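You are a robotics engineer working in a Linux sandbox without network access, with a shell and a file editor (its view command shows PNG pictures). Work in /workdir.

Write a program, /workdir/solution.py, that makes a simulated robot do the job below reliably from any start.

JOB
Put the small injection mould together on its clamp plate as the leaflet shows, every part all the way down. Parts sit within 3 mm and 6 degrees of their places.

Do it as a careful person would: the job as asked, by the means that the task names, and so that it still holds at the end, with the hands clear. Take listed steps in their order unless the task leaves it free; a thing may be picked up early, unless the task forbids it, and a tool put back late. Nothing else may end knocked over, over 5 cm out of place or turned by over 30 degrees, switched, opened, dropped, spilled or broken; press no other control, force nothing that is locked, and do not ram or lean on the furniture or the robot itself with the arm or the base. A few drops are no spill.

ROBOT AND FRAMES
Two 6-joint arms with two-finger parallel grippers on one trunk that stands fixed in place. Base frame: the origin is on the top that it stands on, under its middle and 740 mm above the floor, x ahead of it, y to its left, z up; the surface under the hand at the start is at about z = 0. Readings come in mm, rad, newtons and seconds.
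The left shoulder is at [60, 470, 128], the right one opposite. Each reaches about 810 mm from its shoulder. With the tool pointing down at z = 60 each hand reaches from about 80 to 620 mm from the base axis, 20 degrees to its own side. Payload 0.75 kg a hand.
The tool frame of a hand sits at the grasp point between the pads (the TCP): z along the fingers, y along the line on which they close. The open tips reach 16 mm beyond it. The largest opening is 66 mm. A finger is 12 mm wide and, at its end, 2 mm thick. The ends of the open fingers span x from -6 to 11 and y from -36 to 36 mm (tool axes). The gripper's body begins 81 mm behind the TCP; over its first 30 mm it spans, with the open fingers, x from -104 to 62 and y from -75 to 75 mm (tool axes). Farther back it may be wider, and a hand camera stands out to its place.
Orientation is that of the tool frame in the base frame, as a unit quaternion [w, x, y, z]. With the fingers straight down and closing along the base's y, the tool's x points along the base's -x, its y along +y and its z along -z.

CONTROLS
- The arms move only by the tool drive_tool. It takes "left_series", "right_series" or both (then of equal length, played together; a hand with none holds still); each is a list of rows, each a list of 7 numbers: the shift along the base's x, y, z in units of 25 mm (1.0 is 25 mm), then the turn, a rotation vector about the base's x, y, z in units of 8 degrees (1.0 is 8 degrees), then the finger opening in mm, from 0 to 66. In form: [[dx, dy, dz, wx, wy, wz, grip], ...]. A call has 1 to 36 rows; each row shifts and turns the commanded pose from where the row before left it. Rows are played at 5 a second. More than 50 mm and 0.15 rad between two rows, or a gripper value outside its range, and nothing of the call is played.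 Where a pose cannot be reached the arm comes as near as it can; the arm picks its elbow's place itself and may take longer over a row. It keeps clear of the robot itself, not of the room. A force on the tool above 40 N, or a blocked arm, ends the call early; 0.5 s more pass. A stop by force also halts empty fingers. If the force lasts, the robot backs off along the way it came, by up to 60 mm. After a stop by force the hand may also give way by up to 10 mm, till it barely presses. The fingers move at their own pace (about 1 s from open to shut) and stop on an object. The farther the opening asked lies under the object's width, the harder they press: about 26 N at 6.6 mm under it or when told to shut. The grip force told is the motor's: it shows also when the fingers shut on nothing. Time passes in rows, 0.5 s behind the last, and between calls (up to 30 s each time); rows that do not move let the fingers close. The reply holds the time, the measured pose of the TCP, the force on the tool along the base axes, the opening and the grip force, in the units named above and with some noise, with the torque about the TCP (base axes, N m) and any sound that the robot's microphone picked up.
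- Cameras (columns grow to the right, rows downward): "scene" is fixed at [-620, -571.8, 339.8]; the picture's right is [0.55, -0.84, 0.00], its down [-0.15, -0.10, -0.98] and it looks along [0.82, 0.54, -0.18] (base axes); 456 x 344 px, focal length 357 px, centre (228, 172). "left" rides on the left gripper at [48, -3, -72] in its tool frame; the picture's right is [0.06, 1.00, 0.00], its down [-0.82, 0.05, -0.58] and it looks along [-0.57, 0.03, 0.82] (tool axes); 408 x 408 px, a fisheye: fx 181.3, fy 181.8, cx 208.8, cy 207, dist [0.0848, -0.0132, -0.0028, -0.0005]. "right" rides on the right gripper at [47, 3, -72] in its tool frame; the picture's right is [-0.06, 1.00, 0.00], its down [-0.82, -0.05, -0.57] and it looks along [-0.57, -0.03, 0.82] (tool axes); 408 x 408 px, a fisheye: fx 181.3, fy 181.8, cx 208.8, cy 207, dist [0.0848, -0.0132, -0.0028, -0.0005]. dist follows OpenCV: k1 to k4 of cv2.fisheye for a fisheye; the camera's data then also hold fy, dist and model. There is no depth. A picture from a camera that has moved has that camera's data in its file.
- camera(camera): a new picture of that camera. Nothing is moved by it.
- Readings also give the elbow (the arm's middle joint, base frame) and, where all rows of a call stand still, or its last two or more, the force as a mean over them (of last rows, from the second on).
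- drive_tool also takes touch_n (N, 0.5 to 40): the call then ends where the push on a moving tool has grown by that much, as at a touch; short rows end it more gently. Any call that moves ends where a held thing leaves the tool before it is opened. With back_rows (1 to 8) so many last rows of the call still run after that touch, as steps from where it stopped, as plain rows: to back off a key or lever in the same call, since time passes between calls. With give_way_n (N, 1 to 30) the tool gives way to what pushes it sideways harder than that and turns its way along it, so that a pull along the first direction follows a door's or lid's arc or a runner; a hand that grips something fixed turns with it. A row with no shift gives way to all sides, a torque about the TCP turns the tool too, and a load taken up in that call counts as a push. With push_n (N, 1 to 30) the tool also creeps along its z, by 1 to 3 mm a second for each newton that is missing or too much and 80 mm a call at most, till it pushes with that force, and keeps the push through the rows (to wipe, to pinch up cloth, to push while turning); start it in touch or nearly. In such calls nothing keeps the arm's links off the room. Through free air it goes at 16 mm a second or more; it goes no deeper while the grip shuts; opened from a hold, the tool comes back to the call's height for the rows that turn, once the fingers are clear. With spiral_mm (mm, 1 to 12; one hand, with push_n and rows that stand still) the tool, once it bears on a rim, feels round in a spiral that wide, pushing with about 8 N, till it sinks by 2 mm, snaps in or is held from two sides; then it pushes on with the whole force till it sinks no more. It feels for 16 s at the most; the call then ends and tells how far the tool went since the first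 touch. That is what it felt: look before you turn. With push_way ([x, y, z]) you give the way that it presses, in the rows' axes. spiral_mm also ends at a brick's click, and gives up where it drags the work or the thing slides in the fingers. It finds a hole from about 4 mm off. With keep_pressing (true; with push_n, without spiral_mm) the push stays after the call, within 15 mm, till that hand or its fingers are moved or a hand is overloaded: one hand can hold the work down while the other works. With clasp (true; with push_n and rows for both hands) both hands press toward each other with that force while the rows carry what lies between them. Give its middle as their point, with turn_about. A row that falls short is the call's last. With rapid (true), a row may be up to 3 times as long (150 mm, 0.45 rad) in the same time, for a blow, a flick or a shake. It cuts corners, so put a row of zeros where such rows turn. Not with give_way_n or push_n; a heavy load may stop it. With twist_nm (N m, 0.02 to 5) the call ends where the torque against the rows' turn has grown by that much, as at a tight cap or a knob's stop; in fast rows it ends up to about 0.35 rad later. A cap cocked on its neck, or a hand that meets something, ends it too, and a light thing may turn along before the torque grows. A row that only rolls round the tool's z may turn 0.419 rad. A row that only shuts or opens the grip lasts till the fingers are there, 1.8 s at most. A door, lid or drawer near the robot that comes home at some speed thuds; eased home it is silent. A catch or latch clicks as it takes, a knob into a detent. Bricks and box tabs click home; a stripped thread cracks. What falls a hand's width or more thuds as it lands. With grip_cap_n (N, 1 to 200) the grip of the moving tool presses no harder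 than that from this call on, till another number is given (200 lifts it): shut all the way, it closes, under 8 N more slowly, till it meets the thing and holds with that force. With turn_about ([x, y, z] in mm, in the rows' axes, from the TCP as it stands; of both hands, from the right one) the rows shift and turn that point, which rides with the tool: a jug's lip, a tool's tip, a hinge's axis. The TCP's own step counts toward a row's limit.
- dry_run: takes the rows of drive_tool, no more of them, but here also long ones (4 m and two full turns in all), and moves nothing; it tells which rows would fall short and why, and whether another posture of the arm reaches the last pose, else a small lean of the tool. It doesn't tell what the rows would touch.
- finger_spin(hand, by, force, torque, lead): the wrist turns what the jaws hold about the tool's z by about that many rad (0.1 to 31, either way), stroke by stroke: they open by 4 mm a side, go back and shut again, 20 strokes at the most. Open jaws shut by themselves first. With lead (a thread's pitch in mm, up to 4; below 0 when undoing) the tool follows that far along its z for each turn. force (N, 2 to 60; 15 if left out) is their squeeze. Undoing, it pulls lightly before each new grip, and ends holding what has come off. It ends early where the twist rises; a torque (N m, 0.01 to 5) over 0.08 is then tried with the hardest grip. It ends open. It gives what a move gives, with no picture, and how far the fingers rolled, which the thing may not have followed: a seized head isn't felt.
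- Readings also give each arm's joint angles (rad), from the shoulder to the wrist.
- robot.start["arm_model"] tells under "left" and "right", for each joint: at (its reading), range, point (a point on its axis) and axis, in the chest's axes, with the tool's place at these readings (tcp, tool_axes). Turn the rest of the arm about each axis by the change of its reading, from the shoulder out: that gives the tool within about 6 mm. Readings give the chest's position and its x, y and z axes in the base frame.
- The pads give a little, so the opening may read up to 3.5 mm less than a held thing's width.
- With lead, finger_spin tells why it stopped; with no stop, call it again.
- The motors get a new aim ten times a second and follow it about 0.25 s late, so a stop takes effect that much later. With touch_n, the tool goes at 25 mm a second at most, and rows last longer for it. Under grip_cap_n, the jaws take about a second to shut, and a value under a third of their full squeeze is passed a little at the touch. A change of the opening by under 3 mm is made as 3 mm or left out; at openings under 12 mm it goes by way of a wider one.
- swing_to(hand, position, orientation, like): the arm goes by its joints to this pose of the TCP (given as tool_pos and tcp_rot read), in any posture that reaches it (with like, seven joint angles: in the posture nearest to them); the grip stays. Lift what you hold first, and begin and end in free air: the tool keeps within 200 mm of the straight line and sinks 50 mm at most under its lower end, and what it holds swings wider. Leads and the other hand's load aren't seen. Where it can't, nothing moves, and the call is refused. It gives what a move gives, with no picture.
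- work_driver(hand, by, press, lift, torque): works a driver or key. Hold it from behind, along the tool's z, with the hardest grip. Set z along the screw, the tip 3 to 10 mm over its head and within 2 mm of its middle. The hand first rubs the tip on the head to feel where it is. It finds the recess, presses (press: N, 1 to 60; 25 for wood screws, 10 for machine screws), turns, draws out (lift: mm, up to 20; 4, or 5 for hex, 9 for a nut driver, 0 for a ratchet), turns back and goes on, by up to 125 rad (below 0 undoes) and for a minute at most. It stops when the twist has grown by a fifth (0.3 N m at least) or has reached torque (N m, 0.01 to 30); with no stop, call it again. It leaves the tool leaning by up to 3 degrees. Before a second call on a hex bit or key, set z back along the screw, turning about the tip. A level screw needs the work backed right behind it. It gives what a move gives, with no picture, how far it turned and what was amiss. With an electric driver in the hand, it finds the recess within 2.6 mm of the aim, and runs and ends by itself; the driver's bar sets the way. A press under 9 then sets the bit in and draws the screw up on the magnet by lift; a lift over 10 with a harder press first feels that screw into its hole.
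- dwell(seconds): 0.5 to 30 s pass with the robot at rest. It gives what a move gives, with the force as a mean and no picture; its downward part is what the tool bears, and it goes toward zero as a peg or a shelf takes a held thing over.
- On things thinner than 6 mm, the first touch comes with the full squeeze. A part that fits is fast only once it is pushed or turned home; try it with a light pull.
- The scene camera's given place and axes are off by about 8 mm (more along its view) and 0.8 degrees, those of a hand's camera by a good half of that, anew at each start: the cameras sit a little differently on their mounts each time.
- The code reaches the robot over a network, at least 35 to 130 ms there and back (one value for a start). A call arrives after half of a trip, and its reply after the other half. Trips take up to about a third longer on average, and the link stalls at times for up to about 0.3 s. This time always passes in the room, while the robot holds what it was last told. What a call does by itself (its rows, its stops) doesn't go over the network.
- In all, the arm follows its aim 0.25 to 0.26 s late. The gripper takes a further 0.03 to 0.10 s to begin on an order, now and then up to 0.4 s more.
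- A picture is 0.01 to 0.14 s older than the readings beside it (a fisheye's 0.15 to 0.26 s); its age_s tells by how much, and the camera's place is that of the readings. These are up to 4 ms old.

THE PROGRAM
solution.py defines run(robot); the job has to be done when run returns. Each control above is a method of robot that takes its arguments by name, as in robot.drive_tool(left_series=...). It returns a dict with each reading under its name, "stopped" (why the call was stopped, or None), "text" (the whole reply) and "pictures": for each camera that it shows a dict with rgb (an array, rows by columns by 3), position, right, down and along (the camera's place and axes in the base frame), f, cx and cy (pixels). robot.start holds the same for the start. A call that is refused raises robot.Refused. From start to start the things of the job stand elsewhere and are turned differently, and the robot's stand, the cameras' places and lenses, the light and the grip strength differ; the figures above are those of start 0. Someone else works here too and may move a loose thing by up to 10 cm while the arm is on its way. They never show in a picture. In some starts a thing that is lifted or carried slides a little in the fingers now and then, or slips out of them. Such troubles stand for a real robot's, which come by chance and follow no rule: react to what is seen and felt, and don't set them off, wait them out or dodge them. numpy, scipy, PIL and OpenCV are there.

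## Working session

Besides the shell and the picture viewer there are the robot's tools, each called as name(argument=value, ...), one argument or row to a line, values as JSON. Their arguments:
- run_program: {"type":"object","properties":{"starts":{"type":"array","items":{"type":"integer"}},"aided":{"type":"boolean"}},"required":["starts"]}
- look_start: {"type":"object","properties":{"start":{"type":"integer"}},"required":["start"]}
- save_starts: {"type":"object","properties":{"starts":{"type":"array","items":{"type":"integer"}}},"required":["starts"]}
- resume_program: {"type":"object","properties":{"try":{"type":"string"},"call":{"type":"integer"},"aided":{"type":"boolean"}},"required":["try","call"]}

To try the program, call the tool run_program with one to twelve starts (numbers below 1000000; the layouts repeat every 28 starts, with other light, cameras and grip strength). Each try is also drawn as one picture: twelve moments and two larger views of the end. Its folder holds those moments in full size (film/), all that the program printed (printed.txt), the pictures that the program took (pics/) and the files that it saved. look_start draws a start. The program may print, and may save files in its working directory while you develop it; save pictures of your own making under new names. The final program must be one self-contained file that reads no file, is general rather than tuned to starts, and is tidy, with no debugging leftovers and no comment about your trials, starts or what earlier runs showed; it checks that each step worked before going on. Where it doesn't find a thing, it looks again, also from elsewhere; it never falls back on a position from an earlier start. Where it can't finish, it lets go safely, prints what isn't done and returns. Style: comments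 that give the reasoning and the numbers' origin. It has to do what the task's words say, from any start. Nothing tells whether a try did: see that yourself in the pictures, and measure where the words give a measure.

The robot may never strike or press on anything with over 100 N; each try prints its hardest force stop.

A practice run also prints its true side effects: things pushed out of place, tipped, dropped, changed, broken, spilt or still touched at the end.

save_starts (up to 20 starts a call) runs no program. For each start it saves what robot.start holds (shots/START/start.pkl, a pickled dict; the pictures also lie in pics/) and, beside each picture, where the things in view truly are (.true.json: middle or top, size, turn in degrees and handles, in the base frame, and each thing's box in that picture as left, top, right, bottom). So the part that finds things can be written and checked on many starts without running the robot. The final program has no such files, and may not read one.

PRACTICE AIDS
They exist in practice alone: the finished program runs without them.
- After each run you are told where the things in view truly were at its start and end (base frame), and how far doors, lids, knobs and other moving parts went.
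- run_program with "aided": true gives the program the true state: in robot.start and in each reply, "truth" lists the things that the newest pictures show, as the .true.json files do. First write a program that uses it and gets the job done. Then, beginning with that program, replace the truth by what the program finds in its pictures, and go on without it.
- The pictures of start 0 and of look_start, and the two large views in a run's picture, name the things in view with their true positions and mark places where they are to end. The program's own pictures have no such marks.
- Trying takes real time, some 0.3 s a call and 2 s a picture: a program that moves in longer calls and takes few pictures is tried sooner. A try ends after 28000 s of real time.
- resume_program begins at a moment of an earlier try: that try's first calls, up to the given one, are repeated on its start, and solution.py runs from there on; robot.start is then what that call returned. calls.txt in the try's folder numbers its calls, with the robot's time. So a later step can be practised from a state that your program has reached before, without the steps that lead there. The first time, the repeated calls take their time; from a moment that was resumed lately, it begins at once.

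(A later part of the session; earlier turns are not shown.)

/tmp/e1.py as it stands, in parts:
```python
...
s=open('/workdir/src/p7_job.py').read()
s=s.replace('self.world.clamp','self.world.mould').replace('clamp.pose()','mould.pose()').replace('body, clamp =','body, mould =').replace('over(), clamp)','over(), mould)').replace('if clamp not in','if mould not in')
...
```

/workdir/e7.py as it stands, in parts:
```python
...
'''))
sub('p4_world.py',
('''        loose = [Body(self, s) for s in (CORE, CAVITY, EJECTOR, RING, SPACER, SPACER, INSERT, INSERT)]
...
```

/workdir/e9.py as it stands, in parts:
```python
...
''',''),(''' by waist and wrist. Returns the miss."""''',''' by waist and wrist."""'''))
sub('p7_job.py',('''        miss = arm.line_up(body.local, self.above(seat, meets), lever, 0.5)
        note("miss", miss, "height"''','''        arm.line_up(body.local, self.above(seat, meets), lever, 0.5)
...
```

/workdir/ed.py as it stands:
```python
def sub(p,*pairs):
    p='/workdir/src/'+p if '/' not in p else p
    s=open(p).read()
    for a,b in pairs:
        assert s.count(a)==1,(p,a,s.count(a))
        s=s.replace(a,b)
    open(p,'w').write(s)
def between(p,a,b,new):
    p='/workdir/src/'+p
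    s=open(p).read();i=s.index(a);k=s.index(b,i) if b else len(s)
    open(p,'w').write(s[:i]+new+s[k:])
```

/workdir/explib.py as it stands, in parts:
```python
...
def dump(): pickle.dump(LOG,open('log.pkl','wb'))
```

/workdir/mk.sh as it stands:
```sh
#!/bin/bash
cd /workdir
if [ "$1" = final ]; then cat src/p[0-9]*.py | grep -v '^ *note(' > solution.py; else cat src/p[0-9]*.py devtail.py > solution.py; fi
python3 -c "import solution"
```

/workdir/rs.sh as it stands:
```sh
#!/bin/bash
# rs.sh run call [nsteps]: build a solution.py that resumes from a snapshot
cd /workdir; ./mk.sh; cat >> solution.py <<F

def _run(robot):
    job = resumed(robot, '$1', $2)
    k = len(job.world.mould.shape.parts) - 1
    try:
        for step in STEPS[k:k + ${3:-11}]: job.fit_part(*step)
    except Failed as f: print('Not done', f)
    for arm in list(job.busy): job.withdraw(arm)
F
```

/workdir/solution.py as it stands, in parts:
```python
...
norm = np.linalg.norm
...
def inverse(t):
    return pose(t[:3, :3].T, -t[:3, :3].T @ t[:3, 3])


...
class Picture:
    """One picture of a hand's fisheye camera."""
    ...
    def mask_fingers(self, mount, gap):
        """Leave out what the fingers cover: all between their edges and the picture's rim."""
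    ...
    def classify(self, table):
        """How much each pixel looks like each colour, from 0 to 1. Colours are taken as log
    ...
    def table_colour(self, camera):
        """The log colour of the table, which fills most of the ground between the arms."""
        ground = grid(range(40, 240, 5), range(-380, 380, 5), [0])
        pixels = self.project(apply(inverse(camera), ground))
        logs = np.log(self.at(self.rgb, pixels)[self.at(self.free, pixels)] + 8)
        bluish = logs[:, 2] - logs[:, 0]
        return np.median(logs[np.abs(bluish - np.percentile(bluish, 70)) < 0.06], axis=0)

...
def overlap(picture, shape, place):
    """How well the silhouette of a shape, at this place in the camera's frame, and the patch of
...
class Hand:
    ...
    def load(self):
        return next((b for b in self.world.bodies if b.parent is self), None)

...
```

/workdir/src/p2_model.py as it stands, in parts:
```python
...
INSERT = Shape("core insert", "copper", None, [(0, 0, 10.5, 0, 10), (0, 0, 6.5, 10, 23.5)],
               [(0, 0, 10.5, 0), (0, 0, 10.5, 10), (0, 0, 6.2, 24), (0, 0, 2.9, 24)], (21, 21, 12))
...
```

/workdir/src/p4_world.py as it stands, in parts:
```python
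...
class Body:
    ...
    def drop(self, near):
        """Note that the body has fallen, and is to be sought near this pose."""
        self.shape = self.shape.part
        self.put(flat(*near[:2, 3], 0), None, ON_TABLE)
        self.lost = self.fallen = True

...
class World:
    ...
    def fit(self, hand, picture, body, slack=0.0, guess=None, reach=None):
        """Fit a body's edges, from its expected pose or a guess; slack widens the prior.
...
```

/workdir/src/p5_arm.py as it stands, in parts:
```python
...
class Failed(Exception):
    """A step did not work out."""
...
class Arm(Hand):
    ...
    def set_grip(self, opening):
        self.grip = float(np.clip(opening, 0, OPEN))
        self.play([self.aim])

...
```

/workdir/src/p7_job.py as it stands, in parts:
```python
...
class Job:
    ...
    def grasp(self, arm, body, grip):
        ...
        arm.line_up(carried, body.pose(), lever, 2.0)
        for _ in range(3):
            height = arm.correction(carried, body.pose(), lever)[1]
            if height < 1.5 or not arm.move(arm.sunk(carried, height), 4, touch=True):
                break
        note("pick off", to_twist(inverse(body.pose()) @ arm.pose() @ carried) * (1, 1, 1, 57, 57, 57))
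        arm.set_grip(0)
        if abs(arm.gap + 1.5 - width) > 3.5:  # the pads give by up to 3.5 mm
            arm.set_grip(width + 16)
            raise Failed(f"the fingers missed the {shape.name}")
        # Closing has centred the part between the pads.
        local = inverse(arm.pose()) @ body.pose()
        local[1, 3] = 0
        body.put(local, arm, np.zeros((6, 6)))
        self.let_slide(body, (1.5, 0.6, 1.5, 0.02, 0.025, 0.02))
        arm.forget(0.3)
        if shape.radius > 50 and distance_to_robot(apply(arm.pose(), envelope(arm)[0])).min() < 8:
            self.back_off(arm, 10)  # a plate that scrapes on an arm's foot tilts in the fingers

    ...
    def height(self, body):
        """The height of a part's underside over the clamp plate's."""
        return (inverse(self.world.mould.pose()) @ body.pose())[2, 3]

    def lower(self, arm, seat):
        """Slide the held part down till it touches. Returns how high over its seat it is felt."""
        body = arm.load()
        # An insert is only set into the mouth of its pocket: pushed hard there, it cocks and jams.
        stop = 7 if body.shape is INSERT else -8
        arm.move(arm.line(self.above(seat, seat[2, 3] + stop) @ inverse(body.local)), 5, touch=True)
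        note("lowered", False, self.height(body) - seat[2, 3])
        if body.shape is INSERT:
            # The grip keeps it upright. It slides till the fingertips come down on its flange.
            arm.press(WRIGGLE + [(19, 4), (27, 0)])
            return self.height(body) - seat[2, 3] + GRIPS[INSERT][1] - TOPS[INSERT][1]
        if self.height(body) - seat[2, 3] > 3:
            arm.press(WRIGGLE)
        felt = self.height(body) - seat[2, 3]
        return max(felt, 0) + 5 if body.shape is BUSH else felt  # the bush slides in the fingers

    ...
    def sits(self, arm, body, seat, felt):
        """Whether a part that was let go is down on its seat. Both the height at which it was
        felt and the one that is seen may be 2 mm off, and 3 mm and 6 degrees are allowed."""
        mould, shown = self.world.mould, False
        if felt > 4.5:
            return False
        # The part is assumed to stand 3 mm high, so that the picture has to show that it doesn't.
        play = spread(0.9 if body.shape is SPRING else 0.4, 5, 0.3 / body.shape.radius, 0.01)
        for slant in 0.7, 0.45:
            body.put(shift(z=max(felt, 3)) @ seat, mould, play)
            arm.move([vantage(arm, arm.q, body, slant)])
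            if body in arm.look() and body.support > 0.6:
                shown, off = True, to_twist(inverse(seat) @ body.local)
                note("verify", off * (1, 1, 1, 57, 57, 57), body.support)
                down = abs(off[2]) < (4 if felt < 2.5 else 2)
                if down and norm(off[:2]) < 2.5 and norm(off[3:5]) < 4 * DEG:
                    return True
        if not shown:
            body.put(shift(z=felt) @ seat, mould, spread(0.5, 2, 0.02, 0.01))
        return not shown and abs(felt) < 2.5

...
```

```bash
cd /workdir && python3 sm.py 026 031 032 034 | grep -E "^==|^corein" | cut -c1-200 | awk '/^==/{printf "\n%s ", $2; next}{printf "  || %s", substr($0,8)}' | cut -c1-260
```

```text
026_start196   || r0 pk(3,1,1) V85 m0.2/7 e-10 l9.0 p1.2 v(0.1,-0.0,0.0;1.1;83) | cost 0.08 [np.float64(3.2), np.float64(0.1)]  || r0 pk(-3,1,1) V83 m0.2/8 e-11 l9.2 p-0.5 v(-0.1,-0.1,-1.1;0.6;84) | cost 1.02 [inf, np.float64(1.0)]
026_start197   || l0 pk(0,-1,-0) V73 m0.3/6 e-6 l7.8 p1.1 v(0.1,-0.0,-0.9;1.6;80) | cost 1.24 [np.float64(1.2), np.float64(2.9)]  || l0 pk(-2,0,1) V91 m0.4/9 e-7 l8.1 p0.0 v(-0.1,0.0,0.1;0.3;79) | cost 0.22 [np.float64(0.2), inf]
026_start198   || l0 pk(1,0,1) V78 m0.5/12 e5 eT-14 l9.8 !215F p6.5 | FAILED the core insert is not all the way down | cost 0.01 [np.float64(0.0), np.float64(0.0), np.float64(4.3), np.float64(13.4)]  || l0 pk(-1,2,1) V65 m0.5/6 e-8 l7.4 p-6.7 v(0.0,0.1,0.3;0.5
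026_start199   || r8 pk(1,1,-0) V87 m0.4/7 e-7 l8.3 p2.0 v(0.1,0.0,0.3;0.8;77) | cost 0.35 [np.float64(75.9), np.float64(0.3)]  || r8 pk(-0,3,1) V86 m0.3/8 e-8 l7.8 p1.4 v(-0.1,0.0,-0.6;0.4;76) | cost 1.93 [inf, np.float64(1.9)]
026_start200   || l0 pk(1,-0,-0) V69 m0.4/7 e-7 l8.1 p-0.0 v(-0.0,0.1,0.4;1.2;66) | cost 0.36 [np.float64(0.4), np.float64(78.9)]  || l8 pk(-2,-2,1) V95 m0.2/9 e-9 l7.7 p-1.2 v(0.1,0.0,0.4;1.1;84) | cost 1.83 [np.float64(1.8), inf]
026_start201   || r8 | FAILED the core insert is not where it was | cost 0.45 [np.float64(10.3), np.float64(0.4), np.float64(3.1), np.float64(0.5)]  || r8 pk(1,0,1) V83 m0.3/5 e-12 l7.8 p-0.8 v(0.0,-0.1,0.1;1.2;80) | cost 0.01 [np.float64(3.1), np.float64(0.0)
026_start202   || r0 pk(1,-1,-0) V84 m0.5/8 e-6 l8.3 p-0.3 v(0.0,-0.1,-1.1;0.5;92) | cost 1.52 [np.float64(11.4), np.float64(1.5)]  || r8 pk(-0,1,1) V87 m0.5/6 e-8 l7.8 p-1.2 v(0.0,0.0,0.1;0.2;72) | cost 1.42 [inf, np.float64(1.4)]
026_start203   || r8 pk(2,1,0) V88 m0.2/5 e-10 l8.0 p-0.7 v(0.1,-0.0,0.9;0.6;65) | cost 0.01 [np.float64(2.3), np.float64(0.0)]  || r0 pk(1,0,1) V74 m0.4/6 e-9 l8.4 p-1.0 v(-0.0,-0.1,-1.3;0.7;94) | cost 0.71 [inf, np.float64(0.7)]
026_start204   || r8 pk(-1,-1,-1) V87 m0.5/8 e-9 l9.4 !201F p2.9 v(-0.0,-0.1,-1.2;0.5;77) | cost 0.01 [np.float64(5.3), np.float64(0.0)]  || r0 pk(1,0,0) V69 m0.2/10 e-9 l8.4 p2.6 v(0.0,-0.1,0.6;1.1;68) | cost 2.12 [np.float64(44.5), np.float64(2.1)]
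026_start205   || r0 pk(1,0,1) V93 m0.3/8 e-9 l8.5 p0.7 v(-0.0,-0.0,0.1;0.6;69) | cost 0.20 [np.float64(10.0), np.float64(0.2)]  || r0 pk(-1,0,-0) V68 m0.4/7 e-7 l8.0 p1.2 v(-0.1,-0.1,-0.6;1.7;61) | cost 0.55 [inf, np.float64(0.6)]
026_start206   || r0 pk(2,0,0) V88 m0.5/11 e-7 l8.1 p-0.2 v(0.0,-0.0,-0.7;0.3;84) | cost 0.25 [np.float64(11.8), np.float64(0.2)]  || r0 pk(1,2,1) !225SLIP | FAILED the core insert has slipped from the fingers | cost 0.47 [np.float64(83.6), np.float64(0.5)]  |
026_start207   || l0 pk(2,0,0) V64 m0.3/8 e-8 l8.0 p-0.3 v(0.1,0.1,0.1;1.4;74) | cost 0.38 [np.float64(0.4), np.float64(3.1)]  || l8 pk(0,1,1) V85 m0.1/5 e-7 l7.7 p-0.9 v(-0.0,0.1,-0.0;0.7;79) | cost 0.66 [np.float64(0.7), inf]
031_start213   || r0 pk(-1,1,-0) V83 m0.4/9 e-7 l7.7 p0.2 v(-0.0,-0.1,-1.5;0.5;85) | cost 0.25 [np.float64(6.9), np.float64(0.3)]  || r0 pk(-3,1,1) V81 m0.2/5 e-4 eT-8 l9.6 p-1.9 v(0.1,-0.1,0.9;0.6;68) | cost 0.34 [inf, np.float64(0.3)]
031_start214   || r0 pk(0,1,0) V83 m0.4/6 e-11 l8.7 p0.8 v(0.1,0.1,0.7;0.6;79) | cost 0.35 [np.float64(38.2), np.float64(0.3)]  || r8 pk(0,1,2) V86 m0.4/6 e-6 l7.0 p0.6 v(0.0,-0.0,-0.8;0.7;88) | cost 0.80 [inf, np.float64(0.8)]
031_start215   || l0 pk(-0,-1,-0) V74 m0.3/7 e-8 l7.8 !234F p-0.4 v(0.1,0.0,0.4;1.3;92) | cost 0.03 [np.float64(8.6), np.float64(0.0)]  || r0 pk(0,-2,-1) V65 m0.2/8 e-6 l8.4 p1.3 v(-0.0,-0.1,0.2;1.4;62) | cost 1.71 [inf, np.float64(1.7)]
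031_start216   || r8 pk(-1,1,-1) V91 m0.3/7 e-9 l8.4 p2.0 v(-0.0,-0.1,0.7;0.7;77) | cost 0.02 [np.float64(5.3), np.float64(0.0)]  || r0 pk(1,-0,1) V66 m0.2/10 e-8 l8.0 p-0.3 v(-0.0,-0.1,0.1;1.1;73) | cost 1.02 [np.float64(20.4), np.float64(1.0)]
031_start217   || r8 pk(3,-0,0) V88 m1.1/2 e-10 l4.6 !224F p-0.7 v(-0.1,-0.1,-0.5;0.5;82) | cost 0.42 [np.float64(1.5), np.float64(0.4)]  || r8 pk(-1,1,1) V86 m0.4/7 e-6 l8.8 p0.0 v(0.0,-0.1,-1.3;0.5;76) | cost 0.45 [np.float64(4.4), np.float64(0.5)]
031_start218   || l0 pk(4,0,1) V64 m0.4/6 e-7 l9.6 p9.8 | FAILED the core insert is not all the way down | cost 0.00 [np.float64(0.0), np.float64(0.0), np.float64(4.0), np.float64(5.3)]  || l0 pk(1,1,0) V65 m0.5/6 e-8 l8.8 p-0.4 v(0.0,0.1,0.2;1.3;79) | cost 0.
031_start219   || r0 pk(1,1,-0) V85 m0.1/10 e-8 l8.9 p1.1 v(-0.0,-0.2,-0.1;1.2;89) | cost 0.34 [np.float64(0.3), np.float64(94.7)]  || l8 pk(3,-1,1) V89 m0.5/7 e-7 l9.0 p0.8 v(0.1,0.0,0.1;0.9;85) | cost 0.45 [np.float64(0.4), inf]
031_start220   || r8 pk(0,1,-0) V87 m0.3/8 e-8 l6.7 !221F p1.0 v(0.0,-0.0,-1.1;0.3;92) | cost 2.53 [np.float64(2.5), np.float64(5.3)]  || l16 pk(1,1,-1) V91 m0.5/5 e-8 l8.6 p3.4 v(-0.0,0.1,-0.9;1.1;87) | cost 2.15 [np.float64(2.1), np.float64(7.2)]
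031_start221   || l0 pk(2,0,2) V74 m0.3/5 e-5 l9.7 p-1.9 v(0.0,0.1,0.6;1.2;62) | cost 0.01 [np.float64(0.0), np.float64(8.8)]  || l0 pk(-1,-1,1) V86 m0.2/11 e-13 l7.8 !252F p-0.7 v(0.1,0.1,-1.9;0.7;68) | cost 1.36 [np.float64(1.4), np.float64(13.8)]
031_start222   || r8 pk(1,0,0) V93 m0.3/8 e-9 l8.2 p-0.1 v(-0.0,-0.1,0.2;1.1;81) | cost 0.35 [np.float64(0.4), np.float64(12.6)]  || l8 pk(3,0,0) V88 m0.2/10 e-6 l9.4 p0.8 v(-0.0,0.1,-0.2;0.5;84) | cost 0.96 [np.float64(1.0), np.float64(8.1)]
031_start223   || r8 pk(2,0,1) V93 m0.3/10 e-7 l8.7 !208F p1.0 v(0.1,-0.1,-0.4;0.8;93) | cost 1.48 [np.float64(27.1), np.float64(1.5)]  || r8 pk(-2,1,1) V85 m0.3/7 e-10 l8.4 p-0.3 v(-0.0,0.0,0.5;0.9;83) | cost 1.50 [inf, np.float64(1.5)]
031_start224   || r0 pk(0,1,0) V93 m0.2/6 e-8 l9.6 p0.3 v(0.0,-0.1,-0.4;0.6;93) | cost 0.08 [np.float64(2.2), np.float64(0.1)]  || r0 pk(-1,1,1) V91 m1.2/8 e-7 l8.5 p-0.2 v(-0.1,-0.1,0.3;1.0;77) | cost 1.03 [inf, np.float64(1.0)]
032_start229   || r8 pk(1,-2,-1) V88 m0.5/13 e-9 l8.4 !207F !209F p2.7 v(-0.0,0.0,-0.9;0.0;86) | cost 0.01 [np.float64(3.2), np.float64(0.0)]  || r0 pk(1,2,1) V78 m0.2/11 e-11 l8.5 p0.7 v(-0.0,-0.0,-1.2;0.5;79) | cost 1.72 [inf, np.float64(1.7)]
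032_start230   || r0 pk(1,0,-0) V85 m0.4/9 e-5 l8.4 p0.4 v(0.1,0.0,-1.2;0.2;92) | cost 1.52 [np.float64(12.1), np.float64(1.5)]  || r8 pk(-0,0,0) !222SLIP | FAILED the core insert has slipped from the fingers | cost 0.48 [np.float64(6.3), np.float64(0.5)]  || 
032_start231   || r8 pk(0,2,0) V89 m1.0/8 e-4 eT-12 l14.2 p9.1 | FAILED the core insert is not all the way down | cost 0.33 [np.float64(6.3), np.float64(4.3), np.float64(0.0), np.float64(0.3)]  || r8 pk(-3,2,1) V89 m0.6/9 e-6 l7.4 p-0.4 v(-0.1,-0.2,-2.1;1.2;74
032_start232   || r8 pk(1,0,-1) V88 m0.5/7 e-7 l8.1 !224F p0.8 v(0.1,-0.0,0.1;1.3;81) | cost 0.01 [np.float64(5.3), np.float64(0.0)]  || r0 pk(0,-0,1) V72 m0.8/8 e-8 l8.2 p0.1 v(-0.0,-0.1,0.8;0.9;68) | cost 1.79 [np.float64(32.1), np.float64(1.8)]
032_start233   || r0 pk(2,0,1) V87 m0.4/4 e-7 l7.3 p-0.3 v(0.0,-0.2,0.3;0.5;65) | cost 0.19 [np.float64(10.0), np.float64(0.2)]  || r0 pk(1,1,1) V64 m0.4/5 e-9 l8.9 p0.9 v(0.1,-0.1,-0.0;1.2;77) | cost 0.58 [inf, np.float64(0.6)]
032_start234   || r0 pk(2,0,0) V87 m0.2/8 e-8 l8.0 p-0.1 v(0.1,-0.0,0.5;1.4;74) | cost 0.19 [np.float64(18.3), np.float64(0.2)]  || r0 pk(-6,4,1) V72 m0.5/5 e-8 l8.9 p-0.8 v(0.1,0.0,-0.1;0.3;82) | cost 1.81 [inf, np.float64(1.8)]
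032_start235   || l0 pk(1,-0,1) V65 m0.5/9 e-9 l10.0 p0.5 v(0.0,0.0,-0.5;0.5;76) | cost 0.38 [np.float64(0.4), np.float64(3.2)]  || l8 pk(-3,-1,1) V84 m0.9/11 e-9 l8.0 !248F p-0.5 v(0.0,0.1,-0.0;1.1;75) | cost 1.03 [np.float64(1.0), inf]
032_start236   || l0 pk(2,1,0) V66 m0.5/6 e-8 l8.0 p0.1 v(0.0,0.1,-1.2;0.6;73) | cost 0.19 [np.float64(0.2), np.float64(67.5)]  || l0 pk(-0,-1,0) V92 m0.5/6 e-5 l8.0 p-1.2 v(-0.0,0.1,0.3;0.8;69) | cost 0.30 [np.float64(0.3), np.float64(5.0)]
032_start237   || l0 pk(1,-0,0) V65 m0.3/4 e-7 l9.0 p0.9 v(-0.1,0.1,-0.6;1.1;98) | cost 1.56 [np.float64(1.6), np.float64(33.7)]  || l8 pk(-1,-1,1) V78 m0.2/1 e-0 eT-8 l13.7 p-2.7 v(-0.1,-0.0,-2.9;0.2;74) | cost 0.33 [np.float64(0.3), inf]
032_start238   || l0 pk(1,1,1) V73 m0.6/6 e-11 l7.8 p0.8 v(0.1,0.0,-1.4;0.6;69) | cost 0.36 [np.float64(0.4), np.float64(3.6)]  || l8 pk(-1,-1,0) V94 m0.3/5 e-6 l8.3 p1.0 v(-0.0,0.0,-0.6;0.3;80) | cost 0.59 [np.float64(0.6), inf]
032_start239   || r8 pk(4,-0,0) V90 m0.3/6 e-8 l8.5 p1.0 v(0.0,-0.1,0.2;1.4;76) | cost 0.38 [np.float64(2.3), np.float64(0.4)]  || r8 pk(-0,1,1) V86 m0.4/5 e-5 l8.7 p1.1 v(0.0,-0.1,-0.1;0.7;82) | cost 0.65 [inf, np.float64(0.7)]
032_start240   || l0 pk(0,-0,1) V65 m0.1/6 e-6 l8.6 p0.3 v(-0.0,0.1,0.0;0.9;86) | cost 2.85 [np.float64(47.3), np.float64(2.8)]  || r16 pk(3,1,-1) !218SLIP | FAILED the core insert has slipped from the fingers | cost 432.84 [inf, np.float64(432.8), np.float64(
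034_start1016   || r8 pk(-0,1,-1) V89 m0.4/5 e-6 l9.0 p0.4 v(-0.0,-0.1,-1.4;0.3;86) | cost 0.01 [np.float64(5.3), np.float64(0.0)]  || r0 pk(-0,1,1) V72 m0.5/6 e-6 l8.3 p-0.4 v(-0.1,-0.1,-1.3;0.8;72) | cost 1.78 [np.float64(31.5), np.float64(1.8)]
034_start1023   || r8 | FAILED the core insert is not where it was | cost 0.35 [np.float64(27.3), np.float64(0.4), np.float64(2.3), np.float64(0.4)]  || r8 | FAILED the core insert is not where it was | cost 0.43 [np.float64(2.3), np.float64(0.4)]  || r8 pk(1,
034_start1024   || l0 pk(-1,0,0) V70 m0.5/8 e-7 l7.2 p-0.4 v(-0.0,0.1,-1.2;0.7;79) | cost 2.85 [np.float64(48.8), np.float64(2.9)]  || r16 pk(3,1,0) V76 m0.4/7 e-9 l8.7 p1.0 v(0.0,-0.0,-0.4;0.4;76) | cost 2.61 [np.float64(4.8), np.float64(2.6)]
034_start1025   || r0 pk(3,-0,1) V84 m0.3/8 e-6 l7.6 p-1.1 v(0.0,-0.1,-0.1;1.0;72) | cost 0.23 [np.float64(6.3), np.float64(0.2)]  || r0 pk(1,0,1) V86 m0.4/6 e-10 l8.8 !250F p-1.6 v(-0.0,-0.2,-1.9;1.2;90) | cost 0.33 [inf, np.float64(0.3)]
034_start1027   || l0 pk(0,-2,1) V80 m0.1/6 e-6 l7.5 p-1.3 v(0.2,-0.1,1.0;1.4;79) | cost 0.03 [np.float64(8.6), np.float64(0.0)]  || r0 pk(1,1,1) !228SLIP | FAILED the core insert has slipped from the fingers | cost 73.10 [np.float64(362.8), np.float64(471.8),
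034_start1029   || r8 pk(1,0,0) V85 m0.1/12 e-11 l8.2 !211F p0.3 v(-0.0,-0.1,-0.2;0.6;76) | cost 0.36 [np.float64(1.5), np.float64(0.4)]  || r8 pk(-2,0,1) V77 m0.4/6 e-8 l8.7 p1.6 v(0.1,-0.1,-0.3;2.4;88) | cost 0.45 [np.float64(4.3), np.float64(0.4)]
034_start1032   || r8 pk(0,1,1) V85 m0.4/7 e-6 l7.4 !194F p-0.9 v(0.1,-0.1,0.3;1.0;95) | cost 2.48 [np.float64(2.5), np.float64(5.3)]  || l16 pk(2,-1,-0) V91 m0.4/11 e-10 l8.3 p1.6 v(-0.1,0.0,-0.5;0.6;86) | cost 2.19 [np.float64(2.2), np.float64(7.2)]
034_start1033   || l0 pk(3,-1,1) V74 m0.4/5 e-9 l9.3 p0.2 v(0.0,0.1,0.1;0.8;81) | cost 0.11 [np.float64(0.1), np.float64(3.3)]  || l0 pk(-2,-2,1) V81 m0.4/8 e-10 l9.1 p-0.6 v(-0.1,0.2,-1.1;1.4;93) | cost 1.35 [np.float64(1.4), np.float64(12.2)]
034_start225   || l0 pk(2,-2,0) V77 m0.4/9 e-8 l8.6 p1.3 v(0.1,0.0,-0.5;0.6;82) | cost 1.35 [np.float64(1.3), np.float64(3.4)]  || l8 pk(-1,0,2) V86 m0.2/9 e-4 eT-6 l17.9 !231F p7.2 | FAILED the core insert is not all the way down | cost 0.33 [np.float64(0.3),
034_start226   || l0 pk(3,2,0) V74 m0.4/6 e-6 l8.1 p-0.2 v(-0.0,0.1,-0.5;1.0;82) | cost 0.35 [np.float64(0.3), np.float64(9.3)]  || l8 pk(-0,-1,1) V88 m0.2/6 e-6 l8.7 p-0.6 v(0.0,0.1,0.5;0.4;76) | cost 0.28 [np.float64(0.3), inf]
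034_start227   || r8 pk(0,1,1) V81 m0.1/6 e-5 l8.3 p-0.6 v(0.1,-0.1,0.6;1.0;79) | cost 0.35 [np.float64(79.3), np.float64(0.3)]  || r8 pk(-1,2,1) !223SLIP | FAILED the core insert has slipped from the fingers | cost 58.35 [np.float64(677.1), np.float64(669.7),
034_start228   || l0 pk(-0,1,0) V72 m0.3/9 e-7 l10.1 p-1.3 v(0.0,0.2,0.3;1.4;87) | cost 0.35 [np.float64(0.4), np.float64(97.4)]  || l8 pk(-4,-2,1) V95 m0.5/8 e-7 l7.9 p-1.7 v(0.1,0.1,0.4;1.1;70) | cost 1.82 [np.float64(1.8), inf]
```

```bash
cd /workdir && awk '/PLAN core insert/{c++} c>=1' runs/034_start225/notes.txt | head -120 | cut -c1-190
```

```text
PLAN core insert 20.00 left  pitch 0.00 at [144.47 216.03   0.01] posture -1 to None clamp [149.77 -29.85]
  look 169 l capl:0.96/0.9 pabl:0.99/3.6 lori:0.95/1.9 spbu:0.86/1.0 coin:0.99/1.7
  look 171 l capl:0.97/1.1 pabl:0.94/3.2 lori:0.90/1.0 spbu:0.69/2.5 coin:0.85/1.2
pick off [ 1.84 -1.93  0.19 -0.31  0.18 -0.17]
  look 176 l coin:0.78/0.8 capl:0.96/0.9 pabl:0.98/1.9 lori:0.87/1.3 spbu:0.71/0.6 coin:0.98/1.4
    held [ 4.78 -0.05 28.98] [ 0.17 -0.86  0.  ] gap 11.50
vantage 0.77 [-0.38 -0.34]
  look 178 l coin:0.65/0.7 clpl:0.98/0.9 pabl:0.69/1.4 coin:0.98/1.7
    held [ 4.66 -0.03 28.97] [ 0.18 -1.2   0.  ] gap 11.50
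  look 181 l coin:0.70/0.3 clpl:0.97/1.3 pabl:0.72/2.0 coin:0.99/1.0
    held [ 4.65 -0.05 28.91] [ 0.2  -1.32  0.  ] gap 11.50
  look 183 l coin:0.90/0.5 clpl:0.94/1.1 coin:0.93/0.6
    held [ 4.67  0.08 28.87] [ 0.08 -1.36  0.01] gap 11.50
miss 0.37 height 9.17
engaged True -7.85
lowered False 8.62
   press 6 6 4.36
   press 6 6 7.29
   press 6 6 9.70
   press 6 6 11.21
   press 12 6 11.24
   press 19 4 11.32
   press 27 0 11.32
pressed 1.30
  look 200 l clpl:0.81/1.9 pabl:0.88/3.0 coin:0.82/1.0
verify [ 0.06  0.02 -0.54 -0.28  0.61  0.  ] 0.82
cost 1.35 [np.float64(1.3), np.float64(3.4)]
PLAN core insert -20.00 left  pitch 8.00 at [47.31 74.74 -0.04] posture -1 to None clamp [148.   -29.21]
  look 202 l clpl:0.92/1.3 pabl:0.85/2.3 coin:0.99/1.7
  look 204 l clpl:0.77/1.3 coin:0.86/0.4
pick off [-1.27  0.23  1.53 -0.3  -0.17 -0.23]
  look 211 l coin:0.76/2.8 clpl:0.91/0.8 capl:0.90/2.0 pabl:0.55/1.5
    held [-1.82  0.09 31.51] [-0.25 -2.45 -0.03] gap 11.50
vantage 0.86 [-0.1  -0.09]
  look 213 l coin:0.63/1.5 clpl:0.98/0.4
    held [-2.16  0.14 31.98] [-0.11 -2.39 -0.01] gap 11.50
  look 215 l coin:0.61/1.1 clpl:0.98/0.7
    held [-2.38  0.17 32.33] [-0.11 -2.28 -0.01] gap 11.50
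  look 217 l coin:0.63/0.7 clpl:0.97/0.6
    held [-2.53  0.23 32.46] [-0.07 -2.29 -0.01] gap 11.50
miss 0.24 height 8.70
engaged True -4.37
   press 5 3 1.43
engaged False -5.76
lowered False 17.89
   press 6 6 1.16
   press 6 6 2.14
   press 6 6 2.25
   press 12 6 13.54
   press 12 6 14.79
   press 12 6 14.80
   press 19 4 14.77
ODD 231 stopped in row 6 (left hand): the force on the tool passed its limit at 40 N (the readings are from after the stop); the commanded pose is now the measured one ['stopped in row 6 (le
   press 27 0 14.71
pressed 7.24
FAILED the core insert is not all the way down
cost 0.33 [np.float64(0.3), np.float64(0.0)]
PLAN core insert -20.00 left  pitch 8.00 at [143.81 -48.72  77.15] posture -1 to None clamp [148.32 -29.18]
  look 238 l clpl:0.90/1.0 coin:0.50/2.1
  look 240 l clpl:0.94/1.2 coin:0.56/0.9
pick off [ -3.55 -10.02  14.11  -2.13   0.47   0.11]
FAILED the fingers missed the core insert
cost 0.34 [np.float64(0.3), np.float64(0.0)]
PLAN core insert -20.00 left  pitch 8.00 at [143.2  -47.22  74.3 ] posture -1 to None clamp [148.33 -29.09]
  look 254 l clpl:0.92/1.3 coin:0.59/0.8
  look 256 l clpl:0.93/1.3 coin:0.60/0.9
pick off [ 0.7   0.12 -6.18  0.74  0.42  0.23]
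FAILED the fingers missed the core insert
cost 0.34 [np.float64(0.3), np.float64(0.0)]
PLAN core insert -20.00 left  pitch 8.00 at [142.95 -46.8   73.99] posture -1 to None clamp [148.13 -28.82]
  look 265 l clpl:0.80/0.7 coin:0.59/0.6
  look 267 l clpl:0.95/0.9 coin:0.60/0.8
pick off [-1.5   1.3  -6.47  0.59  0.8   0.13]
FAILED the fingers missed the core insert
cost 0.34 [np.float64(0.3), np.float64(0.0)]
PLAN core insert -20.00 left  pitch 8.00 at [142.93 -46.67  73.96] posture -1 to None clamp [148.11 -28.73]
  look 276 l clpl:0.80/1.0 coin:0.55/0.8
  look 278 l clpl:0.92/0.9 coin:0.61/0.6
pick off [-0.75  0.03 -4.99  0.29  0.23 -0.14]
FAILED the fingers missed the core insert
cost 0.34 [np.float64(0.3), np.float64(0.0)]
PLAN core insert -20.00 left  pitch 8.00 at [142.87 -46.55  73.86] posture -1 to None clamp [148.06 -28.58]
  look 287 l clpl:0.93/0.8 coin:0.51/0.7
  look 289 l clpl:0.93/1.5 coin:0.60/0.5
pick off [-1.62 -0.01 -7.15  0.27  0.62  0.12]
FAILED the fingers missed the core insert
cost 0.34 [np.float64(0.3), np.float64(0.0)]
PLAN core insert -20.00 left  pitch 8.00 at [142.83 -46.51  73.87] posture -1 to None clamp [148.01 -28.52]
  look 298 l clpl:0.94/1.2 coin:0.61/0.5
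  look 300 l clpl:0.93/0.5 coin:0.56/0.2
pick off [ 0.32  0.53 -7.32  0.52  0.09 -0.09]
FAILED the fingers missed the core insert
cost 0.34 [np.float64(0.3), np.float64(0.0)]
PLAN core insert -20.00 left  pitch 8.00 at [142.79 -46.36  73.89] posture -1 to None clamp [147.96 -28.38]
  look 309 l clpl:0.88/1.5 coin:0.66/0.4
  look 311 l clpl:0.91/1.1 coin:0.61/0.5
pick off [-1.18  0.72 -3.76  0.4   0.23  0.05]
FAILED the fingers missed the core insert
cost 0.34 [np.float64(0.3), np.float64(0.0)]
PLAN core insert -20.00 left  pitch 8.00 at [142.74 -46.25  73.86] posture -1 to None clamp [147.92 -28.26]
  look 320 l clpl:0.85/1.0 coin:0.51/0.5
  look 322 l clpl:0.94/1.1 coin:0.57/0.5
pick off [-0.18  0.46 -2.27 -0.21  0.04  0.09]
FAILED the fingers missed the core insert
cost 0.34 [np.float64(0.3), np.float64(0.0)]
PLAN core insert -20.00 left  pitch 8.00 at [142.73 -46.26  73.92] posture -1 to None clamp [147.9  -28.29]
  look 331 l clpl:0.77/1.2 coin:0.53/0.5
  look 333 l clpl:0.93/0.5 coin:0.59/0.3
pick off [ 0.22  0.38 -4.31  0.32  0.15 -0.03]
FAILED the fingers missed the core insert
cost 0.34 [np.float64(0.3), np.float64(0.0)]
PLAN core insert -20.00 left  pitch 8.00 at [142.75 -46.3   73.95] posture -1 to None clamp [147.91 -28.34]
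  look 341 l clpl:0.72/0.8 coin:0.58/0.3
  look 343 l clpl:0.96/0.5 coin:0.54/0.4
pick off [ 0.14  2.48 -5.81  0.6   0.38 -0.16]
FAILED the fingers missed the core insert
cost 0.34 [np.float64(0.3), np.float64(0.0)]
PLAN core insert -20.00 left  pitch 8.00 at [142.74 -46.28  73.98] posture -1 to None clamp [147.91 -28.34]
  look 352 l clpl:0.81/1.2 coin?:0.45/0.2
FAILED the core insert is not where it was
```

```bash
cd /workdir && cat > t16.py <<'E'
import sys,glob,pickle,numpy as np,collections
from multiprocessing import Pool
import solution as S
SH={s.name:s for s in (S.EJECTOR,S.SPRING,S.SPACER,S.CORE,S.INSERT,S.CAVITY,S.BUSH,S.RING)}
def one(run):
    L=pickle.load(open(run+'/log.pkl','rb'));out=[];tab={};pic=None;drift=[];part=None;p0=None;last=None
    for e in L:
        if e[0]=='call':
            if e[1]=='camera': pic=e[3]['pictures']
            else: last=e[3]
        if e[0]=='note':
            w=e[1].split()
            if e[1].startswith('PLAN'): part=' '.join(w[1:3]);arm='left' if ' left ' in e[1] else 'right';p0=None
            if e[1].startswith('miss'): p0=np.array(last[arm+'_tool_pos']);pe=None
            if e[1].startswith('engaged'): pe=np.array(last[arm+'_tool_pos'])
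            if e[1].startswith('lowered'): pl=np.array(last[arm+'_tool_pos']);low=float(w[2])
            if e[1].startswith('pressed') and p0 is not None:
                p=np.array(last[arm+'_tool_pos']);drift.append((part,run[5:],np.linalg.norm((pe-p0)[:2]),np.linalg.norm((pl-pe)[:2]),np.linalg.norm((p-pe)[:2]),low,float(w[1])));p0=None
        if e[0]=='state':
            _,n,name,cam,mount,gap,bodies,err,k=e
            P=S.Picture(pic[name]);P.mask_fingers(mount,gap)
            if name not in tab: tab[name]=P.table_colour(cam)
            P.classify(tab[name])
            for nm,t,lost,seen in bodies:
                if seen and nm in SH:
                    rel=S.inverse(cam)@t;d=np.linalg.norm(rel[:3,3])
                    where='held' if gap<60 and np.linalg.norm((mount@rel)[:3,3])<50 and t[2,3]>20 else 'mould' if t[2,3]>14 and np.linalg.norm(t[:2,3]-bodies[0][1][:2,3])<70 else 'table'
                    if where=='table' and d>260: continue
                    out.append((nm,where,run[5:],n,S.overlap(P,SH[nm],rel)))
    return out,drift
if __name__=='__main__':
    runs=sorted(sum([glob.glob(f'runs/{p}*') for p in sys.argv[1:]],[]))
    with Pool(4) as p: R=p.map(one,runs)
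    pickle.dump(R,open('/tmp/t16.pkl','wb'))
E
nproc; time python3 t16.py 031 032 034 && python3 - <<'E'
import pickle,numpy as np,collections
R=pickle.load(open('/tmp/t16.pkl','rb'))
D=collections.defaultdict(list)
for o,d in R:
    for nm,w,run,n,v in o: D[nm,w].append((v,run,n))
np.set_printoptions(precision=2,suppress=True)
for k in sorted(D):
    v=np.array([x[0] for x in D[k]]);print(k,len(v),np.percentile(v,[0,1,5,25,50,90]))
print([(round(v,2),r,n) for v,r,n in sorted(D['core insert','mould'])[:32]])
E=collections.defaultdict(list)
for o,d in R:
    for x in d: E[x[0]].append(x)
for k in E:
    a=np.array([x[2:] for x in E[k]]);print(k,len(a),'drift',np.percentile(a[:,2],[50,90,100]),'low',np.percentile(a[:,3],[0,50,90,100]))
print([(x[1],np.round(x[2:],1)) for x in sorted(E['core insert'],key=lambda x:-x[4])[:8]])
E
```

```text
2multiprocessing.pool.RemoteTraceback: 
"""
Traceback (most recent call last):
  File "/workdir/t16.py", line 6, in one
    L=pickle.load(open(run+'/log.pkl','rb'));out=[];tab={};pic=None;drift=[];part=None;p0=None;last=None
                  ~~~~^^^^^^^^^^^^^^^^^^^^^
FileNotFoundError: [Errno 2] No such file or directory: 'runs/031_start213/log.pkl'
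"""

The above exception was the direct cause of the following exception:

Traceback (most recent call last):
  File "/workdir/t16.py", line 33, in <module>
    with Pool(4) as p: R=p.map(one,runs)
                         ~~~~~^^^^^^^^^^
FileNotFoundError: [Errno 2] No such file or directory: 'runs/031_start213/log.pkl'

real	0m21.615s
user	0m30.879s
sys	0m10.902s
```

```bash
cd /workdir && ls runs/*/log.pkl | wc -l; df -h . | tail -1; sed -i 's/^    with Pool(4)/    runs=[r for r in runs if glob.glob(r+"\/log.pkl")]\n    with Pool(2)/' t16.py; time OMP_NUM_THREADS=1 python3 t16.py 026 031 032 034 && cat > t16b.py <<'E'
import pickle,numpy as np,collections
R=pickle.load(open('/tmp/t16.pkl','rb'))
D=collections.defaultdict(list)
for o,d in R:
    for nm,w,run,n,v in o: D[nm,w].append((v,run,n))
np.set_printoptions(precision=2,suppress=True)
for k in sorted(D):
    v=np.array([x[0] for x in D[k]]);print(k,len(v),np.percentile(v,[0,1,5,25,50,90]))
print([(round(float(v),2),r[-4:],n) for v,r,n in sorted(D['core insert','mould'])[:28]])
E=collections.defaultdict(list)
for o,d in R:
    for x in d: E[x[0]].append(x)
for k in E:
    a=np.array([x[2:] for x in E[k]]);print(k,len(a),'drift',np.percentile(a[:,2],[50,90,100]),'low',np.percentile(a[:,3],[0,50,90,100]))
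print([(x[1],np.round(x[2:],1)) for x in sorted(E['core insert'],key=lambda x:-x[4])[:8]])
E
python3 t16b.py
```

```text
66
/dev/vda        252G  4.7G   77G   6% /
('cavity plate', 'held') 66 [0.92 0.93 0.93 0.94 0.95 0.97]
('cavity plate', 'mould') 22 [0.82 0.82 0.83 0.84 0.85 0.9 ]
('cavity plate', 'table') 108 [0.42 0.56 0.71 0.82 0.89 0.94]
('core insert', 'held') 196 [0.71 0.74 0.78 0.83 0.86 0.89]
('core insert', 'mould') 69 [0.02 0.02 0.03 0.06 0.74 0.8 ]
('core insert', 'table') 390 [0.58 0.61 0.66 0.72 0.77 0.85]
('core plate', 'held') 72 [0.86 0.87 0.89 0.91 0.93 0.95]
('core plate', 'mould') 24 [0.79 0.79 0.79 0.82 0.82 0.85]
('core plate', 'table') 121 [0.48 0.6  0.68 0.83 0.93 0.96]
('ejector pin plate', 'held') 98 [0.54 0.54 0.58 0.63 0.67 0.7 ]
('ejector pin plate', 'mould') 24 [0.69 0.69 0.7  0.76 0.78 0.81]
('ejector pin plate', 'table') 50 [0.81 0.81 0.82 0.84 0.85 0.87]
('locating ring', 'held') 68 [0.7  0.71 0.72 0.75 0.79 0.83]
('locating ring', 'mould') 28 [0.61 0.62 0.64 0.65 0.67 0.72]
('locating ring', 'table') 181 [0.31 0.37 0.61 0.73 0.77 0.82]
('return spring', 'held') 194 [0.73 0.77 0.84 0.9  0.92 0.95]
('return spring', 'mould') 49 [0.29 0.38 0.58 0.62 0.66 0.69]
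('return spring', 'table') 176 [0.46 0.51 0.57 0.64 0.69 0.76]
('spacer block', 'held') 144 [0.78 0.84 0.88 0.94 0.96 0.98]
('spacer block', 'mould') 54 [0.54 0.56 0.65 0.71 0.74 0.79]
('spacer block', 'table') 255 [0.49 0.57 0.69 0.81 0.87 0.95]
('sprue bush', 'held') 66 [0.58 0.59 0.61 0.68 0.73 0.83]
('sprue bush', 'mould') 24 [0.63 0.64 0.65 0.66 0.69 0.72]
('sprue bush', 'table') 248 [0.41 0.43 0.45 0.49 0.52 0.64]
[(0.02, 't225', 320), (0.02, 't225', 343), (0.03, 't225', 256), (0.03, 't225', 267), (0.03, 't225', 278), (0.03, 't225', 341), (0.03, 't225', 322), (0.03, 't225', 265), (0.04, 't225', 298), (0.04, 't225', 254), (0.04, 't225', 287), (0.04, 't225', 331), (0.04, 't225', 300), (0.04, 't225', 311), (0.05, 't225', 276), (0.05, 't225', 333), (0.05, 't225', 289), (0.06, 't225', 309), (0.29, 't225', 238), (0.3, 't225', 240), (0.64, 't237', 256), (0.69, 't239', 243), (0.69, 't231', 316), (0.7, 't231', 281), (0.7, 't239', 210), (0.71, 't236', 227), (0.71, 't229', 216), (0.72, '1016', 261)]
ejector pin 24 drift [0.45 1.02 1.51] low [-2.44  0.79  1.46  2.06]
return spring 48 drift [1.26 3.67 5.17] low [-3.98 -0.89  0.02  6.27]
spacer block 48 drift [1.05 1.89 2.77] low [-0.94  0.5   1.36  3.54]
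core plate 24 drift [0.43 0.96 3.01] low [-0.03  1.06  1.74  4.02]
core insert 48 drift [2.23 3.86 7.14] low [ 7.18  8.46  9.99 17.89]
cavity plate 22 drift [0.36 0.54 0.63] low [-1.49  0.06  1.2   2.89]
sprue bush 22 drift [1.16 2.9  3.6 ] low [-1.79  9.54 13.32 15.59]
locating ring 22 drift [0.32 0.76 1.08] low [-1.36 -0.56  0.12  2.3 ]
[('034_start225', array([ 2.6,  1.4,  7.1, 17.9,  7.2])), ('034_start1023', array([ 1.9,  0.2,  6.4,  9.3, -0.4])), ('032_start235', array([ 0.2,  0.7,  4.5, 10. ,  0.5])), ('034_start228', array([ 0.6,  0.6,  4.1, 10. , -1.3])), ('034_start1025', array([ 0.1,  0.3,  3.9,  8.8, -1.6])), ('032_start233', array([ 0.6,  0.4,  3.8,  7.3, -0.4])), ('032_start229', array([0.2, 1.1, 3.8, 8.4, 2.7])), ('034_start1029', array([0.9, 0.8, 3.7, 8.7, 1.6]))]
real	0m26.545s
user	0m34.603s
sys	0m10.911s
```

```bash
cd /workdir && cp -r src src_ctx8 && python3 - <<'E'
from ed import *
sub('p4_world.py',("""            return False
        if fit.support > 0.8 and 4.5 < fit.surprise < 9:""","""            return False
        # An empty pocket has some of the edges of the part that belongs in it, but not its colour.
        if isinstance(body.parent, Body) and overlap(picture, body.shape, fit.pose) < 0.35:
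            return False
        if fit.support > 0.8 and 4.5 < fit.surprise < 9:"""))
sub('p7_job.py',("""            arm.set_grip(width + 16)
            raise Failed""","""            arm.set_grip(width + 16)
            body.drop(planned)
            raise Failed"""),
("""        if body.shape is INSERT:
            # The grip keeps""","""        if body.shape is INSERT:
            if self.height(body) - seat[2, 3] > 16:  # nearer to the pin's tip than to the pocket
                raise Failed("the core insert has missed its pin")
            # The grip keeps"""))
E
python3 - <<'E'
import pickle
L=pickle.load(open('/workdir/runs/034_start225/log.pkl','rb'))
print([(e[1],e[2]) for e in L if e[0]=='snap'])
E
./rs.sh 034_start225 236 2
```

```text
[(13, 'plan'), (40, 'plan'), (64, 'plan'), (89, 'plan'), (114, 'plan'), (141, 'plan'), (166, 'plan'), (200, 'plan'), (236, 'empty_hands'), (236, 'plan'), (250, 'empty_hands'), (250, 'plan'), (261, 'empty_hands'), (261, 'plan'), (272, 'empty_hands'), (272, 'plan'), (283, 'empty_hands'), (283, 'plan'), (294, 'empty_hands'), (294, 'plan'), (305, 'empty_hands'), (305, 'plan'), (316, 'empty_hands'), (316, 'plan'), (327, 'empty_hands'), (327, 'plan'), (337, 'empty_hands'), (337, 'plan'), (348, 'empty_hands'), (348, 'plan'), (352, 'empty_hands')]
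```

resume_program(
  try="034_start225",
  call=236,
)

```text
start 225: the program ran to its end; ended at 668 s after 81 calls; force stops 2, the hardest at 40 N; side effects: none; picture: runs/035_start225/film.png
truly, at the start (base frame, mm): mould clamp plate middle [145.0, -30.0, 54.0], turned 77.0 degrees; spacer block middle [141.0, -172.0, 22.0], turned 81.0 degrees; spacer block middle [227.0, -286.0, 22.0], turned 72.0 degrees; ejector pin plate middle [119.0, -292.0, 39.0], turned 121.0 degrees; return spring middle [201.0, 151.0, 31.0], turned 77.0 degrees; return spring middle [210.0, 188.0, 31.0], turned 77.0 degrees; core plate middle [6.0, -202.0, 10.0], turned 102.0 degrees; core insert middle [43.0, 74.0, 12.0], turned 107.0 degrees; core insert middle [139.0, 215.0, 12.0], turned 74.0 degrees; cavity plate middle [30.0, 269.0, 11.0], turned 70.0 degrees; sprue bush middle [219.0, 229.0, 30.0], turned 77.0 degrees; locating ring middle [127.0, 283.0, 6.0], turned 86.0 degrees; parts block middle [211.0, 192.0, 13.0], turned 77.0 degrees
truly, at the end (base frame, mm): mould clamp plate middle [145.0, -30.0, 54.0], turned 77.0 degrees; spacer block middle [159.0, 31.0, 38.0], turned 77.0 degrees; spacer block middle [131.0, -90.0, 38.0], turned 77.0 degrees; ejector pin plate middle [145.0, -30.0, 55.0], turned 77.0 degrees; return spring middle [154.0, 6.0, 45.0], turned 68.0 degrees; core plate middle [144.0, -30.0, 70.0], turned 77.0 degrees; cavity plate middle [145.0, -30.0, 91.0], turned 77.0 degrees; sprue bush middle [220.0, 229.0, 30.0], turned 79.0 degrees; locating ring middle [127.0, 283.0, 6.0], turned 86.0 degrees; parts block middle [213.0, 192.0, 13.0], turned 79.0 degrees
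```

```bash
cd /workdir && cut -c1-170 runs/035_start225/notes.txt | grep -v "held\|press " | head -50
```

```text
cost 0.33 [np.float64(0.3), np.float64(0.0)]
PLAN core insert -20.00 left  pitch 8.00 at [143.81 -48.72  77.15] posture -1 to None clamp [148.32 -29.18]
  look 238 l clpl:0.89/0.9 coin?:0.53/1.9
FAILED the core insert is not where it was
cost 0.33 [np.float64(0.3), np.float64(0.0)]
PLAN core insert -20.00 left  pitch 8.00 at [143.77 -48.32  77.15] posture -1 to None clamp [148.34 -28.8 ]
  look 240 l clpl:0.94/1.2 coin:0.56/2.9
  look 242 l clpl:0.90/1.1 coin?:0.54/1.3
FAILED the core insert is not where it was
cost 0.34 [np.float64(0.3), np.float64(0.0)]
PLAN core insert -20.00 left  pitch 8.00 at [142.95 -45.87  77.72] posture -1 to None clamp [148.27 -28.46]
  look 245 l clpl:0.93/0.9 coin?:0.59/2.2
FAILED the core insert is not where it was
    candidate -1 [144.13 -48.06  77.91] 76.84 0.80 0.88 0.15986855 25 0.80 0.35
    candidate -1 [144.13 -48.06  85.91] 76.84 0.80 0.88 0.18068904 34 1.00 1.45
    candidate -1 [129.1  -41.24  80.  ] 0.00 0.99 1.00 0.82302797 28 0.87 0.85
  look 248 r clpl:0.92/1.1 pabl:0.94/1.7 spbu:0.99/2.3 coin:0.27/1.5
    candidate -1 [130.36 -41.58  80.54] -0.00 0.87 0.90 0.8625511 69 0.82 0.54
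    candidate -1 [129.25 -40.04  80.  ] 0.00 0.87 0.90 0.8588519 69 0.82 0.45
    candidate -1 [125.33 -46.7   80.  ] 0.00 0.60 0.65 0.44410062 62 0.78 1.85
    candidate 3 [129.86 -39.05  80.  ] 89.27 0.54 0.68 0.8240757 53 0.82 2.22
  look 251 r clpl:0.88/1.3 coin:0.48/0.5
cost 0.16 [np.float64(0.2), np.float64(0.2)]
PLAN core insert -20.00 right  pitch 0.00 at [129.83 -42.3   81.23] posture -1 to None clamp [148.95 -28.57]
  look 253 r clpl:0.97/1.1 coin:0.92/1.1
  look 255 r clpl:0.97/1.2 coin:0.92/0.6
pick off [2.52 0.37 0.6  0.18 0.02 0.04]
  look 260 r coin:0.86/1.0 clpl:0.96/1.1
vantage 0.76 [-0.56 -0.39]
  look 262 r coin:0.73/0.9 clpl:0.97/0.7
  look 264 r coin:0.69/0.5 clpl:0.96/1.0
  look 267 r coin:0.73/0.6 clpl:0.93/0.9
miss 0.52 height 6.27
engaged True -8.76
lowered False 9.55
ODD 283 stopped in row 6 (right hand): the force on the tool passed its limit at 40 N (the readings are from after the stop); the commanded pose is now the measured one [
pressed 0.18
  look 290 r clpl:0.92/1.6 coin:0.94/1.9
verify [ 0.07 -0.11  0.88  1.69  1.11  0.  ] 0.94
cost 0.22 [np.float64(0.2), inf]
PLAN cavity plate 0.00 left  pitch 0.00 at [ 34.24 270.48   0.03] posture -1 to None clamp [148.73 -29.24]
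  look 293 l capl:0.99/0.9 pabl:0.89/1.6 lori:0.94/1.6 spbu:0.87/0.8
  look 295 l capl:0.99/1.6 lori:0.97/1.1
pick off [-0.59 -0.81  0.55  0.02  0.4   0.  ]
  look 301 l capl:0.97/0.5 pabl:0.80/1.4 lori:0.91/0.9 spbu:0.89/0.9
vantage 0.54 [15.6  -0.15]
  look 303 l capl:0.92/0.4 clpl:0.88/1.2
  look 307 l capl:0.98/0.5
miss 0.45 height 5.41
engaged True -6.65
```

```bash
cd /workdir && ./mk.sh && awk 'length>100' src/p[0-9]*.py | grep -v "note(" | head
```

```text
(no output)
```

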